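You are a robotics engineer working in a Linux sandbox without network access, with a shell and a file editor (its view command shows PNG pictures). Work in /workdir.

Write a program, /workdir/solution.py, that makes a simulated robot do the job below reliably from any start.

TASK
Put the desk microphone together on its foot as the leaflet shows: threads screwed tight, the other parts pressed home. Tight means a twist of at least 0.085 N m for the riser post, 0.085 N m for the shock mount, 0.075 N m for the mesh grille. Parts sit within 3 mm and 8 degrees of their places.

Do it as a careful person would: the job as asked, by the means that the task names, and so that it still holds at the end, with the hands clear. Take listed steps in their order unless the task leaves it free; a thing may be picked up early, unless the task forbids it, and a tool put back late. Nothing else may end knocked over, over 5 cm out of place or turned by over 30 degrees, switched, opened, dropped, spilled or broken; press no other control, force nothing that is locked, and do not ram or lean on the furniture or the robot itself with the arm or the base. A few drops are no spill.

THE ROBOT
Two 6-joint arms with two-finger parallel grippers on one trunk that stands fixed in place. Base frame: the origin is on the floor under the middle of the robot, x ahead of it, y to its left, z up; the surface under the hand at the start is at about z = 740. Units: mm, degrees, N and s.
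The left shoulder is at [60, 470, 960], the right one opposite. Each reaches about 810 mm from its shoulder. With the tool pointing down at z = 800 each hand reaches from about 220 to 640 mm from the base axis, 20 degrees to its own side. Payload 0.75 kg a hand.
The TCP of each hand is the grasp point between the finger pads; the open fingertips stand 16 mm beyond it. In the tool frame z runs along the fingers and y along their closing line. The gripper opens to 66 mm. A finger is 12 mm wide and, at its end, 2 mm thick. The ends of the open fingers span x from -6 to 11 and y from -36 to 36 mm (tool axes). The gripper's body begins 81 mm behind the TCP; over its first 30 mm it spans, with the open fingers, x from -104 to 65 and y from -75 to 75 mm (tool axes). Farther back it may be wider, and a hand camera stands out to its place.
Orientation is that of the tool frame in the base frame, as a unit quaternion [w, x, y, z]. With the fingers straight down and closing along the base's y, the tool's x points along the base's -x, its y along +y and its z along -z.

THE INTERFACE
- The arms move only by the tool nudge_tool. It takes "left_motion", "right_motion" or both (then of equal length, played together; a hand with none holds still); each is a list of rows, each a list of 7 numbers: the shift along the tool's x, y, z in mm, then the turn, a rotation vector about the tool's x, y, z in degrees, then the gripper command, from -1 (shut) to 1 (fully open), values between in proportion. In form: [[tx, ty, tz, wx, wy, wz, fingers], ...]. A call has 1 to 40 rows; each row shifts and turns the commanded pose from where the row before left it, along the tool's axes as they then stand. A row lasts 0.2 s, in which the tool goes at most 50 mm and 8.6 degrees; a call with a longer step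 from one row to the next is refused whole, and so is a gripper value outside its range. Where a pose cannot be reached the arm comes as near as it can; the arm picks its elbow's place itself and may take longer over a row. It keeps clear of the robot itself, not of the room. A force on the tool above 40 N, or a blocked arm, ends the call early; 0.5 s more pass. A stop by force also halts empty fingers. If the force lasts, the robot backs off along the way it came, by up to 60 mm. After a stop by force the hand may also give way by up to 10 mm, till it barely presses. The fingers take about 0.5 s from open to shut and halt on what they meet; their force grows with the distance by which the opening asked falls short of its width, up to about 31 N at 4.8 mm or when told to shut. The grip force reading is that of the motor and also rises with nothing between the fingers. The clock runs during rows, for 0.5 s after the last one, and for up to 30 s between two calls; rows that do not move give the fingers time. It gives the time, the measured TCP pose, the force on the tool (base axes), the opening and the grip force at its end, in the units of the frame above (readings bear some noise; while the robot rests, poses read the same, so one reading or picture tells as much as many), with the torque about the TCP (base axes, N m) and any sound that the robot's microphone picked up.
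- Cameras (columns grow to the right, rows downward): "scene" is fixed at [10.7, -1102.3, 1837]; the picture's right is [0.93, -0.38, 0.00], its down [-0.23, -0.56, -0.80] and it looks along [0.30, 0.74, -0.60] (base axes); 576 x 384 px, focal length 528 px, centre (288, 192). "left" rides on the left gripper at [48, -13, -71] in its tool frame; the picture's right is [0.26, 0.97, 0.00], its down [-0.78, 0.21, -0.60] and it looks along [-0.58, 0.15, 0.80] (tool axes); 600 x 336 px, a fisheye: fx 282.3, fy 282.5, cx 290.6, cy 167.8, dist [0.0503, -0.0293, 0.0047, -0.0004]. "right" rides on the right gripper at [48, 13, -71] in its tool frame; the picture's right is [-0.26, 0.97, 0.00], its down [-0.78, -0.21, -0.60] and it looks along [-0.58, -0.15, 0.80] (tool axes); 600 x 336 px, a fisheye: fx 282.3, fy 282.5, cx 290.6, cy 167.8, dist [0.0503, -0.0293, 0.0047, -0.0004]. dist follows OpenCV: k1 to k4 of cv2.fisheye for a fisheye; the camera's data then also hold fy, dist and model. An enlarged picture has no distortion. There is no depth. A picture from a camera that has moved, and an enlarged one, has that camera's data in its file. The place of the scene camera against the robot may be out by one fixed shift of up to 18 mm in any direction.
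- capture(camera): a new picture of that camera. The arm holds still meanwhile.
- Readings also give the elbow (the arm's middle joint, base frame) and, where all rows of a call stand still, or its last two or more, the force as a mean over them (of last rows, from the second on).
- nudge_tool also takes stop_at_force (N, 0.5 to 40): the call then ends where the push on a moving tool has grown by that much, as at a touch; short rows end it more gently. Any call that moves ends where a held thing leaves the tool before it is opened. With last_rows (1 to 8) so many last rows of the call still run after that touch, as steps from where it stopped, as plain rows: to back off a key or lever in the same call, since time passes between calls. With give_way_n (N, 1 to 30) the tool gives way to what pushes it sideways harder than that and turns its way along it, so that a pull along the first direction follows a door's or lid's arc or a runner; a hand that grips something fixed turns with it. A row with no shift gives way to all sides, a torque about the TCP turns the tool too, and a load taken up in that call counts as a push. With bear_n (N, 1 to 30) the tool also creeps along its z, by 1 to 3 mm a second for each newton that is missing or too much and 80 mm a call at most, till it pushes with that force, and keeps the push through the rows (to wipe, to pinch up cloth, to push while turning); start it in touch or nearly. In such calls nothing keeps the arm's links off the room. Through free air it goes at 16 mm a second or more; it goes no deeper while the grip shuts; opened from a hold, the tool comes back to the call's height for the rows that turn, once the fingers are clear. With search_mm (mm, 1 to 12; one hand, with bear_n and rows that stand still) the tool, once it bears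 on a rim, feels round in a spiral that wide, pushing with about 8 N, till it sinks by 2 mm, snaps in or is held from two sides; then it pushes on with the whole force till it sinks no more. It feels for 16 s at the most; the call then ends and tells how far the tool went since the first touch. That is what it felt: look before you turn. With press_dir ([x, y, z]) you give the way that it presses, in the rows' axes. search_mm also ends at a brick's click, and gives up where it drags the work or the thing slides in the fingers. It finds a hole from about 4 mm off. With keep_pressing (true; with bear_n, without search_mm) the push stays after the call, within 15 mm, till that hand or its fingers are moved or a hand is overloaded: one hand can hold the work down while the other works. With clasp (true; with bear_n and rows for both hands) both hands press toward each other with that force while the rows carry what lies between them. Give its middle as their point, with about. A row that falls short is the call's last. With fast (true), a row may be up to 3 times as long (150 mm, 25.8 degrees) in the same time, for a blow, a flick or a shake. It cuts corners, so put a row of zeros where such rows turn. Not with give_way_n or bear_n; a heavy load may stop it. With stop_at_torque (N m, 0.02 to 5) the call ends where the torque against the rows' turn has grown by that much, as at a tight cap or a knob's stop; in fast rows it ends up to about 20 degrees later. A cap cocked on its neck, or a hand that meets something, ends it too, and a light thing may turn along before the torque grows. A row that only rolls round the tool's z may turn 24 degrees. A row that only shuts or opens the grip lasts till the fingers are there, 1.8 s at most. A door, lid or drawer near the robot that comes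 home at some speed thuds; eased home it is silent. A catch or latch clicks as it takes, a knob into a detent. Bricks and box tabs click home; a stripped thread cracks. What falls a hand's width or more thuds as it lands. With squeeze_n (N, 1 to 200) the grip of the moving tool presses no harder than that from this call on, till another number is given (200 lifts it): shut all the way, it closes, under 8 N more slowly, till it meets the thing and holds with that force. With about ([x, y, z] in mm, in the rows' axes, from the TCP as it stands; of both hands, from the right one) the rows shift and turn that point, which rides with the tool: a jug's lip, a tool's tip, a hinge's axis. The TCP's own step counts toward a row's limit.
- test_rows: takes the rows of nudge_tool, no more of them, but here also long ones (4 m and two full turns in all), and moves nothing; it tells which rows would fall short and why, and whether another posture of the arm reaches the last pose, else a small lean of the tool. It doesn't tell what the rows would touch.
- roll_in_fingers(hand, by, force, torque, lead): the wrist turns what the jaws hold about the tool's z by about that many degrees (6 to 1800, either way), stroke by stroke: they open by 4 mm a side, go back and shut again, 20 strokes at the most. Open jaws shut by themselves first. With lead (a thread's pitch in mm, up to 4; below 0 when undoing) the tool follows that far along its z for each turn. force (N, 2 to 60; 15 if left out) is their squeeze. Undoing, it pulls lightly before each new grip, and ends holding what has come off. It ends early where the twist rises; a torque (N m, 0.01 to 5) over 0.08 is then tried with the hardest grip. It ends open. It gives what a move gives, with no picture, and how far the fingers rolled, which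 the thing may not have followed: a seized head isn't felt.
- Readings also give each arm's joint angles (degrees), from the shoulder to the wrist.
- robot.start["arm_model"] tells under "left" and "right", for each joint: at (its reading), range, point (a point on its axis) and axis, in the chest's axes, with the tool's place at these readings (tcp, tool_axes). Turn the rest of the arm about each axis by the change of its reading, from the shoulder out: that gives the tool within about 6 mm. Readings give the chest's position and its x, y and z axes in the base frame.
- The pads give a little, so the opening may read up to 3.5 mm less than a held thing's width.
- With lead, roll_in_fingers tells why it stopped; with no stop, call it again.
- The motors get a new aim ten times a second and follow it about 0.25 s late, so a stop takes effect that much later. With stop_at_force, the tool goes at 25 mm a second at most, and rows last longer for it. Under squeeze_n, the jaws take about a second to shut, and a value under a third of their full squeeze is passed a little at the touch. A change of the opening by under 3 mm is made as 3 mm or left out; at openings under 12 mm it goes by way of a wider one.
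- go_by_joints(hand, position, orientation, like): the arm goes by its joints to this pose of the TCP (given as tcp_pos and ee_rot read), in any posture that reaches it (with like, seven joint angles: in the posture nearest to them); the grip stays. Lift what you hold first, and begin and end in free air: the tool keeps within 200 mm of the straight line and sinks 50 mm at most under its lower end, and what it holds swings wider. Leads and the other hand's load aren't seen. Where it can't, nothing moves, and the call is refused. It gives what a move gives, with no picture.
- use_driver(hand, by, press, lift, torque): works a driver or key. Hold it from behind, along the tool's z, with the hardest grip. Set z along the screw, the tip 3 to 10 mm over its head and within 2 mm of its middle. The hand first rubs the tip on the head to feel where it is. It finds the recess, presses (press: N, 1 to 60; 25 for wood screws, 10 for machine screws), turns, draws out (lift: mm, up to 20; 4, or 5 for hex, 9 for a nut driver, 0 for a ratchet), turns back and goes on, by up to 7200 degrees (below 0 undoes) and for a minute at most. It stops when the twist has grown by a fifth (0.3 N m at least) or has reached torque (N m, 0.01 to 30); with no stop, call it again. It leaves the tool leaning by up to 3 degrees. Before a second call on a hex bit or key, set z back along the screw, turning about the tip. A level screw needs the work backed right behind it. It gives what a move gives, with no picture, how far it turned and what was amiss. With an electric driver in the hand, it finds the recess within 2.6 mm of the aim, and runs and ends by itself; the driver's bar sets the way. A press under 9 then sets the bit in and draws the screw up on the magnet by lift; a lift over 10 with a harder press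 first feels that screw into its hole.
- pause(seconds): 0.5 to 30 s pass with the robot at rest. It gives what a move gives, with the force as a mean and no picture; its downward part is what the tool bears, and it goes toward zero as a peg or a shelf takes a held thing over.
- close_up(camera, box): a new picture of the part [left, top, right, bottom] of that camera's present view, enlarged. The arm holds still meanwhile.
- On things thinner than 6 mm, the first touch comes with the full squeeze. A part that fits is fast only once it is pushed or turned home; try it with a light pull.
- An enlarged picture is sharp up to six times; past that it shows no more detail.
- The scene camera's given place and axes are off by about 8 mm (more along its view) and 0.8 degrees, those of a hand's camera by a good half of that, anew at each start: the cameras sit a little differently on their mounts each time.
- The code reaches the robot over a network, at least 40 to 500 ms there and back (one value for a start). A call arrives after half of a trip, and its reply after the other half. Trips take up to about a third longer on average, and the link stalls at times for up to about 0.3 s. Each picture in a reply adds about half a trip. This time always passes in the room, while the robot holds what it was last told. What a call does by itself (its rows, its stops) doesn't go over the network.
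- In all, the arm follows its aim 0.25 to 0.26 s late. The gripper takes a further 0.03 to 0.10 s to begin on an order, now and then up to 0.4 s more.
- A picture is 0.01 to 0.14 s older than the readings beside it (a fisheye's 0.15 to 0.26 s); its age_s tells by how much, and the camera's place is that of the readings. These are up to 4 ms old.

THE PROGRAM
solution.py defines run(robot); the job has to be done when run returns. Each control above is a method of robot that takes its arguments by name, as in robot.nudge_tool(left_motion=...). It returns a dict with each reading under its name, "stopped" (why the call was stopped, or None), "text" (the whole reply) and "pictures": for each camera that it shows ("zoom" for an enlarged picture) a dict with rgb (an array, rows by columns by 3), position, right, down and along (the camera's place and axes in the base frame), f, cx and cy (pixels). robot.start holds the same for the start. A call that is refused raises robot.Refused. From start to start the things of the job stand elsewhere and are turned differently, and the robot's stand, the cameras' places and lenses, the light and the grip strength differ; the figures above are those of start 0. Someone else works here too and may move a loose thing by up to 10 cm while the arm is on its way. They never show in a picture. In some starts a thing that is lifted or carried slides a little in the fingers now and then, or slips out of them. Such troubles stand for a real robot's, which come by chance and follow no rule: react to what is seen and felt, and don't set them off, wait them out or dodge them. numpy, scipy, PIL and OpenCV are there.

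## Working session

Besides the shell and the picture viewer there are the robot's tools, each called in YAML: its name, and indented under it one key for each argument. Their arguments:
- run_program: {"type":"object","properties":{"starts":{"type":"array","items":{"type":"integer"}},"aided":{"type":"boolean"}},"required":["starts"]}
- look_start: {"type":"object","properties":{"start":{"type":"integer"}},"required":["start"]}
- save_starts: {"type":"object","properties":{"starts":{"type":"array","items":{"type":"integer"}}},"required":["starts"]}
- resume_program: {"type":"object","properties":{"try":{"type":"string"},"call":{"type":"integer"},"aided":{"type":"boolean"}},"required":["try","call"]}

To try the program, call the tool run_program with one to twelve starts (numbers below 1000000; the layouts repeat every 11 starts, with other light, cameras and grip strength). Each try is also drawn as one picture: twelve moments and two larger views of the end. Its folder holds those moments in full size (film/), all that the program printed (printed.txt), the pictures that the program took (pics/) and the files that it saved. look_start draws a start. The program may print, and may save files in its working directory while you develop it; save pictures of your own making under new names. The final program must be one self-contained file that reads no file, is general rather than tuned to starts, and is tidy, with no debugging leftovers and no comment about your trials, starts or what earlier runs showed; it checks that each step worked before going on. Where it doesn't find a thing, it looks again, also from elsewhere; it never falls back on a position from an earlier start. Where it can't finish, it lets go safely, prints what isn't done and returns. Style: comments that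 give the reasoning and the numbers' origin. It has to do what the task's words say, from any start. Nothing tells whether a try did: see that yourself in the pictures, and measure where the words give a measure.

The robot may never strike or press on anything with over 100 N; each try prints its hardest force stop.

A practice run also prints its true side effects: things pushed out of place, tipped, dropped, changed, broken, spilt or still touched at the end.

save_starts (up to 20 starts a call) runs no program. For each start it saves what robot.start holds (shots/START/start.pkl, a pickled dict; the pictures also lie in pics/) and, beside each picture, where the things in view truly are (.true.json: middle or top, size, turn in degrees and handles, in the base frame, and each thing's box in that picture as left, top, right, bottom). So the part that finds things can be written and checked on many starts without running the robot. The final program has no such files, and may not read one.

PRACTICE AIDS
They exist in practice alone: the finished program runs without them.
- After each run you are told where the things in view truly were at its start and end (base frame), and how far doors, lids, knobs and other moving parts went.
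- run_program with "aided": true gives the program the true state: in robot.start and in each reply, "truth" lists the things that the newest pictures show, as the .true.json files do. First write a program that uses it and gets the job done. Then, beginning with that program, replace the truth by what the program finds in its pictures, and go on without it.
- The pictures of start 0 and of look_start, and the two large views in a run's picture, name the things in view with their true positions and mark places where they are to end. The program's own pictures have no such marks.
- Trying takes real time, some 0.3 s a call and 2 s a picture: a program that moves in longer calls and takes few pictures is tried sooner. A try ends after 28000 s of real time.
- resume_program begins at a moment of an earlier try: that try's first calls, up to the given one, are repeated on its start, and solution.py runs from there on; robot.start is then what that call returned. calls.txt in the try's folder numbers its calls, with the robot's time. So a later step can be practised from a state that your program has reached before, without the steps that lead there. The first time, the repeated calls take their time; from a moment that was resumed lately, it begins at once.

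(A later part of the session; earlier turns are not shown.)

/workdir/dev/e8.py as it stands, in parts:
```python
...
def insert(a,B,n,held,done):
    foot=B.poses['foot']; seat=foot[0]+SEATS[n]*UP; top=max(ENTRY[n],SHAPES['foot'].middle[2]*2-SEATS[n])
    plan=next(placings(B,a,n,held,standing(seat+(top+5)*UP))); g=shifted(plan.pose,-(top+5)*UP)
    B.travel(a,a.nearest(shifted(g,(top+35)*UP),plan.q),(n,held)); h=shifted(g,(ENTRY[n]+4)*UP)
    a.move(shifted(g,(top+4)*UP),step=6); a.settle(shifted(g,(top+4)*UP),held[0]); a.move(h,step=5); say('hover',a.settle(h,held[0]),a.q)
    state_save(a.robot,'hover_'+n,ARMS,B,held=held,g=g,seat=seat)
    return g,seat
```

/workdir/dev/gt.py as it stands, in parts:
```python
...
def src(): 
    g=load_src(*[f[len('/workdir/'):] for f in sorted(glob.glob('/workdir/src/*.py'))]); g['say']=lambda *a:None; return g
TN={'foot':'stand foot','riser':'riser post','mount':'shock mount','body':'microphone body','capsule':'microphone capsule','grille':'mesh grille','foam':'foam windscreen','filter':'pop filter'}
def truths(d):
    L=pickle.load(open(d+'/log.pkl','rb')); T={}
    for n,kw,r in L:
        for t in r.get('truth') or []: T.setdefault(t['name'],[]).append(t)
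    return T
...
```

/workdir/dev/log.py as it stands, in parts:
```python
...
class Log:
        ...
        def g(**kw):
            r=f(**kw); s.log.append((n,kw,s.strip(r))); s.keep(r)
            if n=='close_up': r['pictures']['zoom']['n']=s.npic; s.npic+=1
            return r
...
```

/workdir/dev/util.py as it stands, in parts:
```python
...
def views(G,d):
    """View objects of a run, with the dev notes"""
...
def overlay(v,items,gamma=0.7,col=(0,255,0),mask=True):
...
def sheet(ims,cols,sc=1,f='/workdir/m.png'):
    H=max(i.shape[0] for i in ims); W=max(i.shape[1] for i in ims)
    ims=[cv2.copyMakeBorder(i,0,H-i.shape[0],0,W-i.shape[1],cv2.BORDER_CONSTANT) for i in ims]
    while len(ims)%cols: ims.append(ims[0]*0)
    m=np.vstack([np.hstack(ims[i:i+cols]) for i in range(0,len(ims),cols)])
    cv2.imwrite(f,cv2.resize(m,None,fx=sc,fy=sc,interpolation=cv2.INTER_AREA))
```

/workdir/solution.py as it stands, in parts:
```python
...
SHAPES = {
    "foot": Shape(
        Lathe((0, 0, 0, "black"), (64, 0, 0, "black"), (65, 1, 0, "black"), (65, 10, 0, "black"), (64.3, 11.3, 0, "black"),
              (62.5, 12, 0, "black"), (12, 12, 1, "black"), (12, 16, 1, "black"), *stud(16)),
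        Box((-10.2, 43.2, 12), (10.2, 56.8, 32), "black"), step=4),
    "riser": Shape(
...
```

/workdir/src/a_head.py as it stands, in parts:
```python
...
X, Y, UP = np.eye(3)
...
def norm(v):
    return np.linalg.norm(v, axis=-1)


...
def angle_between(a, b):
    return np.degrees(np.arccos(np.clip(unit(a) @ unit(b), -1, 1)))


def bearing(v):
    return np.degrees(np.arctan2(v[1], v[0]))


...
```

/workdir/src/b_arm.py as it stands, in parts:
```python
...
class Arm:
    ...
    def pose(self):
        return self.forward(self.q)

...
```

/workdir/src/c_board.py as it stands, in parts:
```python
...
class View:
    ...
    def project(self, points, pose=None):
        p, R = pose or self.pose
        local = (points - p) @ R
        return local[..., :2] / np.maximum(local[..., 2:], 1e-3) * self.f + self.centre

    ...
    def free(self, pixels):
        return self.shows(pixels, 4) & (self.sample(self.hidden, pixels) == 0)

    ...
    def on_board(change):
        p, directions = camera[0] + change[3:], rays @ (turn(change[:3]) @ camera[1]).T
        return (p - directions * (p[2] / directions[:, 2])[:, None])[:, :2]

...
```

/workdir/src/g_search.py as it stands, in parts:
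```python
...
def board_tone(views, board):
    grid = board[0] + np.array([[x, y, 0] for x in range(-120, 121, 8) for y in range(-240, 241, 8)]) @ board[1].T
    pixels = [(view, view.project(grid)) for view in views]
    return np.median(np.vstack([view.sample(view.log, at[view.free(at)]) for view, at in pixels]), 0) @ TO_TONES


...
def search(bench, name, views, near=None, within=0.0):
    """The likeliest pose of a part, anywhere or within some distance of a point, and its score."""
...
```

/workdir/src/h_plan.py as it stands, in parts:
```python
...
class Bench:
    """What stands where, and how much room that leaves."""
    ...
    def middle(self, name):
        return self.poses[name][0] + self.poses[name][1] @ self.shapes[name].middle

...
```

View /workdir/start0/pics/000_scene.png

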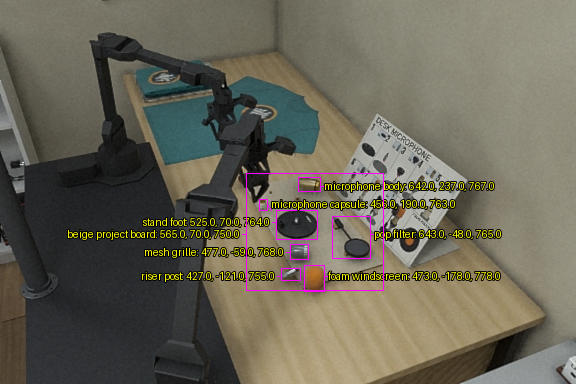

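```bash
cd /workdir; cat > dev/ts2.py <<'E'
import sys,time; sys.path.insert(0,'/workdir/dev')
from gt import *
G=src(); globals().update({k:v for k,v in G.items() if not k.startswith('__')}); GT=pickle.load(open('dev/gt.pkl','rb'))
ims=[]
for s in map(int,sys.argv[1:]):
    d=f'runs/013_start{s}'; V=views(G,d); board=pickle.load(open(d+'/cal.pkl','rb'))[0]; B=Bench(board); t0=time.time()
    for side in('left','right'):
        W=[v for v in V if v.arm.side==side]; t=board_tone(W[:8],board)
        for v in W: v.arm.tone=t
    for n in TELLING:
        if n not in('grille','riser'): B.poses[n]=GT[s][n][0]
    for n in ('grille','riser'):
        P,sc=search(B,n,V); g=GT[s][n][0]; sh=SHAPES[n]; B.poses[n]=g
        c=P[0]+P[1]@sh.middle
        e=norm(c-g[0]-g[1]@sh.middle)
        W=sorted([v for v in V if v.free(v.project(c)) and (c-v.pose[0])@v.pose[1][:,2]>50],key=lambda v:norm(v.pose[0]-c))
        print(s,n,round(sc,2),c,round(e),len(W))
        if e>5:
            for v in W[:2]: ims.append(overlay(v,[(sh,P)]))
sheet(ims[:12],4,0.6)
E
python3 dev/ts2.py 11 12 13 14
```

```text
11 grille 1.0 [729.79 175.54 767.76] 341 20
11 riser 0.8 [740.53 147.72 759.03] 412 18
12 grille 0.83 [368.47 -93.17 770.  ] 11 5
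12 riser 0.84 [762.4  277.94 760.49] 122 16
13 grille 0.97 [ 510.93 -167.27  767.84] 1 9
13 riser 0.76 [ 742.6  -143.63  758.84] 312 15
14 grille 0.95 [329.87  19.81 760.42] 1 8
14 riser 0.79 [501.47 346.96 757.23] 1 17
```

View /workdir/m.png

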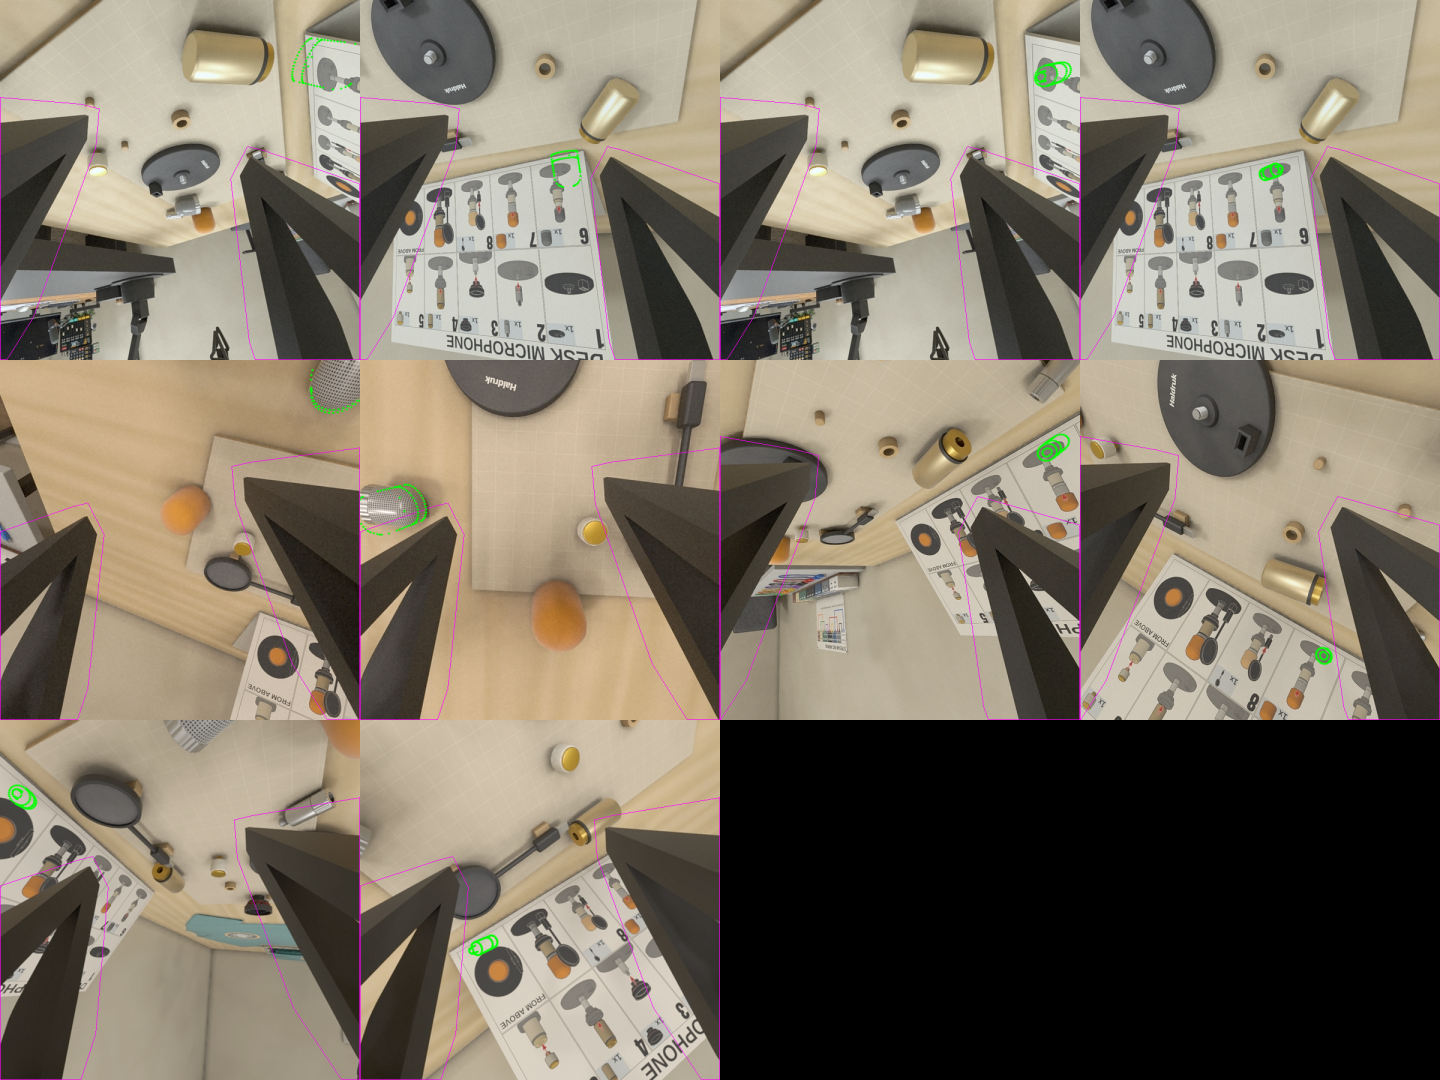

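```bash
cd /workdir; cat > dev/t3.py <<'E'
import sys,time; sys.path.insert(0,'/workdir/dev')
from gt import *
G=src(); globals().update({k:v for k,v in G.items() if not k.startswith('__')}); GT=pickle.load(open('dev/gt.pkl','rb'))
for s in range(11,22):
    d=f'runs/013_start{s}'; T=truths(d); board=pickle.load(open(d+'/cal.pkl','rb'))[0]; B=Bench(board)
    if s==11: print(list(T))
    off=np.r_[board[0][:2]-T['beige project board'][0]['centre'][:2],0]
    line='%d b(%.0f,%.0f,%.0f)'%(s,*board[0][:2],bearing(board[1][:,0]))
    for n in T:
        if 'leaf' in n or 'manual' in n or 'instr' in n: t=T[n][0]; line+=' L%s %s %s'%(B.on_board(t['centre']+off).round(),t['size'],t['yaw'])
    print(line)
    print('    ',' '.join('%s(%.0f,%.0f|%.0f)'%(n[:4],*(P[0][0]+P[0][1]@SHAPES[n].middle)[:2],angle_between(P[0][1][:,2],UP)) for n,P in GT[s].items()), 'sock %.0f'%bearing(GT[s]['foot'][0][1][:,1]),'filt %.0f'%bearing(GT[s]['filter'][0][1][:,2]))
    print('      bx',[int(B.on_board(P[0][0]+P[0][1]@SHAPES[n].middle)[0]) for n,P in GT[s].items()])
E
python3 dev/t3.py
```

```text
['stand foot', 'riser post', 'shock mount', 'microphone body', 'microphone capsule', 'mesh grille', 'foam windscreen', 'pop filter', 'beige project board', 'microphone leaflet']
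11 b(567,73,0) L[264. -73. 125.] [420.0, 193.0, 265.0] -85.0
     foot(527,73|1) rise(426,-118|76) moun(458,348|57) body(644,240|90) caps(457,193|0) gril(481,-57|92) foam(476,-175|0) filt(646,-74|90) sock -179 filt -90
      bx [-39, -141, -107, 77, -108, -86, -91, 78]
12 b(568,67,-1) L[274. 121. 125.] [420.0, 193.0, 265.0] -90.0
     foot(482,66|1) rise(649,322|115) moun(449,278|4) body(639,198|90) caps(565,-107|0) gril(366,-91|89) foam(536,-196|8) filt(645,-81|90) sock 77 filt -91
      bx [-86, 78, -121, 69, 0, -199, -28, 79]
13 b(566,71,0) L[280. -71. 125.] [420.0, 193.0, 265.0] -98.0
     foot(460,90|1) rise(454,-26|91) moun(533,267|1) body(668,91|90) caps(568,68|2) gril(510,-167|89) foam(427,-138|11) filt(645,-76|90) sock -91 filt -90
      bx [-106, -112, -32, 102, 2, -57, -140, 78]
14 b(510,128,-0) L[277.  84. 125.] [420.0, 193.0, 265.0] -85.0
     foot(421,119|1) rise(501,347|90) moun(390,320|1) body(613,305|90) caps(497,246|1) gril(330,20|90) foam(502,-41|0) filt(587,-20|90) sock 99 filt -91
      bx [-89, -10, -120, 102, -13, -179, -6, 77]
15 b(559,-30,0) L[265.  60. 125.] [420.0, 193.0, 265.0] -89.0
     foot(472,-87|1) rise(532,84|90) moun(444,187|1) body(670,109|90) caps(542,251|90) gril(367,-346|89) foam(534,-245|1) filt(637,-178|90) sock -15 filt -90
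      bx [-87, -27, -115, 111, -16, -193, -26, 77]
16 b(559,69,0) L[275. -37. 125.] [420.0, 193.0, 265.0] -96.0
     foot(425,41|6) rise(590,306|89) moun(465,255|1) body(659,230|90) caps(478,176|1) gril(543,-122|88) foam(417,-161|12) filt(638,-77|90) sock 50 filt -90
      bx [-134, 31, -93, 100, -81, -17, -143, 78]
17 b(570,-54,-0) L[ 260. -130.  125.] [420.0, 193.0, 265.0] -87.0
     foot(438,12|7) rise(521,-167|90) moun(476,163|2) body(638,12|90) caps(574,-206|2) gril(443,-272|89) foam(539,-334|1) filt(647,-202|90) sock -95 filt -90
      bx [-131, -48, -94, 68, 4, -125, -28, 78]
18 b(566,72,-0) L[288.  33. 125.] [420.0, 193.0, 265.0] -98.0
     foot(456,68|1) rise(347,162|93) moun(449,292|1) body(677,134|90) caps(577,281|1) gril(446,-143|91) foam(552,-75|1) filt(644,-76|90) sock -4 filt -90
      bx [-109, -219, -116, 111, 11, -119, -13, 78]
19 b(517,122,0) L[268. -61. 125.] [420.0, 193.0, 265.0] -85.0
     foot(391,139|1) rise(306,337|90) moun(528,198|1) body(538,296|90) caps(396,26|1) gril(455,2|1) foam(404,-146|12) filt(595,-26|90) sock -9 filt -90
      bx [-125, -210, 11, 21, -120, -61, -113, 78]
20 b(560,-28,-0) L[301. -21. 125.] [420.0, 193.0, 265.0] -94.0
     foot(488,-47|1) rise(476,63|89) moun(560,191|0) body(677,185|90) caps(478,235|1) gril(483,-180|90) foam(485,-288|14) filt(638,-175|90) sock 90 filt -90
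      bx [-72, -84, 0, 115, -82, -76, -74, 78]
21 b(568,-25,-0) L[295.   1. 125.] [420.0, 193.0, 265.0] -88.0
     foot(528,-25|0) rise(491,134|90) moun(507,218|1) body(591,185|90) caps(423,-138|91) gril(524,-168|92) foam(488,-252|0) filt(646,-173|90) sock 180 filt -90
      bx [-39, -77, -61, 21, -144, -43, -78, 78]
```

```bash
cd /workdir; cat > dev/t4.py <<'E'
import sys,time; sys.path.insert(0,'/workdir/dev')
from gt import *
G=src(); globals().update({k:v for k,v in G.items() if not k.startswith('__')}); GT=pickle.load(open('dev/gt.pkl','rb'))
for s in range(11,22):
    d=f'runs/013_start{s}'; T=truths(d)
    print(s,' '.join('%s %d/%d z%d%s'%(n[:4],T[TN[n]][0]['tilt'],angle_between(GT[s][n][0][1][:,2],UP),T[TN[n]][0]['centre'][2],' M' if GT[s][n][2] else '') for n in TN))
print({n:(SHAPES[n].middle[2].round(),SHAPES[n].radius.round()) for n in SHAPES})
E
python3 dev/t4.py; cat runs/021_start3/dbg.txt | cut -c1-220 | tail -42; ls runs/021_start3
```

```text
11 foot 0/0 z764 rise 77/76 z755 moun 57/57 z761 body 90/89 z767 caps 0/0 z763 gril 90/91 z768 foam 0/0 z778 filt 90/89 z765
12 foot 0/0 z764 rise 115/115 z755 moun 0/4 z767 body 90/89 z767 caps 0/0 z763 gril 90/88 z760 foam 13/7 z775 filt 90/89 z765
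13 foot 0/0 z764 rise 90/90 z758 moun 0/0 z767 body 90/89 z767 caps 0/2 z763 gril 90/89 z768 foam 12/11 z775 filt 90/89 z765
14 foot 0/1 z764 rise 90/90 z758 moun 0/1 z767 body 90/89 z767 caps 0/1 z763 gril 90/89 z760 foam 0/0 z778 filt 90/89 z765
15 foot 0/0 z764 rise 90/89 z758 moun 0/1 z767 body 90/90 z767 caps 91/90 z753 gril 90/88 z760 foam 0/0 z778 filt 90/89 z765
16 foot 7/6 z763 rise 90/89 z758 moun 0/0 z767 body 90/89 z767 caps 0/0 z763 gril 90/88 z768 foam 12/11 z775 filt 90/89 z765
17 foot 7/6 z763 rise 90/89 z758 moun 0/1 z767 body 90/89 z767 caps 0/2 z763 gril 90/88 z768 foam 0/0 z770 filt 90/90 z765
18 foot 0/1 z764 rise 90/93 z750 moun 0/0 z767 body 90/89 z767 caps 0/1 z763 gril 90/90 z768 foam 0/0 z778 filt 90/89 z765
19 foot 0/1 z764 rise 90/90 z750 moun 0/0 z767 body 90/90 z767 caps 0/0 z763 gril 0/1 z774 foam 11/12 z775 filt 90/89 z765
20 foot 0/0 z764 rise 90/89 z758 moun 0/0 z767 body 90/90 z767 caps 0/0 z755 gril 90/89 z768 foam 15/14 z776 filt 90/90 z765
21 foot 0/0 z764 rise 90/90 z758 moun 0/1 z767 body 90/89 z767 caps 91/90 z753 gril 90/92 z768 foam 0/0 z778 filt 90/90 z765
{'foot': (np.float64(7.0), np.float64(65.0)), 'riser': (np.float64(22.0), np.float64(30.0)), 'mount': (np.float64(24.0), np.float64(32.0)), 'body': (np.float64(36.0), np.float64(39.0)), 'capsule': (np.float64(19.0), np.float64(19.0)), 'grille': (np.float64(24.0), np.float64(31.0)), 'foam': (np.float64(27.0), np.float64(37.0)), 'filter': (np.float64(127.0), np.float64(127.0))}
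measure foot 2 [416.62 118.49 746.54] [ 0.   -0.01  1.  ] 0.42
([421.0, 117.0, 764.0], -177.0, 0)
measure body 2 [583.21 323.71 765.92] [ 0.81 -0.58  0.01] 0.66
lay [ 16.56  45.87  78.39   2.37  34.3  -21.91] [335. 300. 740.] 0.1
settle [-0.53  0.48 -0.36]
at [0.52 0.08 0.22] [-11.    3.1   3.4]
width 36.7 [-9.59  3.82  3.63]
inhand [35.97  0.16 -8.01] [-0.94 -0.    0.34] -> [35.76 -0.59 -7.79] [-0.94  0.    0.34] 0.66 36.7
down [ 1.47 -1.51  1.2 ] [-1.7  0.6  6.2]
([343.0, 300.0, 759.0], 29.0, 90)
measure body 2 [354.04 269.67 758.14] [-0.5   0.87  0.01] 0.71
stand [ 16.11  20.65 147.67 -58.55 -28.3   17.08] [335. 300. 740.] 0.1
settle [-0.1   0.3   1.26]
at [ 2.27 -1.37  1.31] [-3.8  1.3  6. ]
width 36.7 [-4.52  2.85  5.4 ]
inhand [-35.4    1.25  29.97] [ 0.81 -0.   -0.58] -> [-36.25   0.59  28.95] [ 0.82 -0.02 -0.57] 0.75 36.7
TROUBLE the left arm can't change its posture: it found no way there; nothing moved
measure body 2 [372.44 228.13 757.86] [-0.91 -0.42  0.01] 0.59
stand [ 61.87  32.58 115.58 -50.92  48.51 125.13] [335. 300. 740.] 0.3
settle [-0.04  0.49  0.54]
at [-0.46 -0.34  0.46] [-1.1 -1.8  3.6]
width 37.1 [-0.75 -1.9   5.92]
inhand [-33.38  -0.48  29.31] [ 0.81  0.   -0.59] -> [-34.63  -0.22  29.79] [ 0.81 -0.01 -0.58] 0.78 37.1
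down [ 0.09 -0.03  0.71] [-3.3  3.8  3.9]
([343.0, 299.0, 775.0], 99.0, 0)
measure body 2 [335.69 298.68 739.67] [0. 0. 1.] 0.58
axial [ 31.95  17.21 125.97   0.16  36.84  -4.24]
settle [-0.29  0.42  1.02]
at [-0.35 -0.07  0.11] [ 2.6 -1.8  5. ]
width 36.9 [-0.14  0.06  7.04]
inhand [ 0.04 -0.27 48.8 ] [ 0.  0. -1.] -> [-0.61 -0.33 48.61] [ 0.01 -0.01 -1.  ] 0.72 36.9
hover [ 0.7  -0.65 -0.84] [44.44 33.37 73.22  0.42 73.93 -6.39]
STATE hover_body 209
down 12 q6 -6.3 [ 0.6  -1.66 14.27] F [-0.4  1.   1. ] Tz 0.00 w 36.9 [422.0, 116.0, 874.0] 84.0 0 foot [421.0, 117.0, 764.0] -177.0 []
down 8 q6 -6.2 [ 0.76 -1.64 10.97] F [ 2.9 -1.9  4.2] Tz -0.00 w 36.9 [422.0, 116.0, 871.0] 84.0 0 foot [421.0, 117.0, 764.0] -177.0 []
down 4 q6 -6.5 [ 0.98 -1.49 10.44] F [ 0.4  0.5 12.1] Tz 0.01 w 36.9 [422.0, 116.0, 871.0] 83.0 0 foot [421.0, 117.0, 764.0] -177.0 []
down 0 q6 -6.5 [ 0.23 -1.11  3.46] F [ 0.37 -0.73 12.93] Tz 0.00 w 36.9 [422.0, 117.0, 864.0] 83.0 0 foot [421.0, 117.0, 764.0] -177.0 []
down -3 q6 -6.6 [ 0.16 -0.77 -0.15] F [ 0.46 -1.96  2.79] Tz 0.01 w 36.9 [422.0, 117.0, 860.0] 83.0 0 foot [421.0, 117.0, 764.0] -177.0 []
down -6 q6 -6.6 [ 0.05 -0.37 -1.63] F [-4.26  3.65  4.26] Tz 0.03 w 36.9 [422.0, 117.0, 859.0] 83.0 0 foot [421.0, 117.0, 764.0] -177.0 []
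down -9 q6 -6.6 [ 0.49 -1.   -1.83] F [-0.94 -0.21 11.32] Tz 0.02 w 36.9 [422.0, 117.0, 858.0] 83.0 0 foot [422.0, 117.0, 764.0] -177.0 []
down -12 q6 -6.6 [ 1.16 -1.99 -2.07] F [ 1.26 -2.91 17.5 ] Tz 0.04 w 36.9 [422.0, 116.0, 858.0] 83.0 1 foot [422.0, 117.0, 764.0] -177.0 []
STATE done_body 220
calls.txt
dbg.txt
film
film.png
log.pkl
pics
printed.txt
solution.py
state_done_body.pkl
state_done_mount.pkl
state_hover_body.pkl
state_hover_mount.pkl
views.pkl
```

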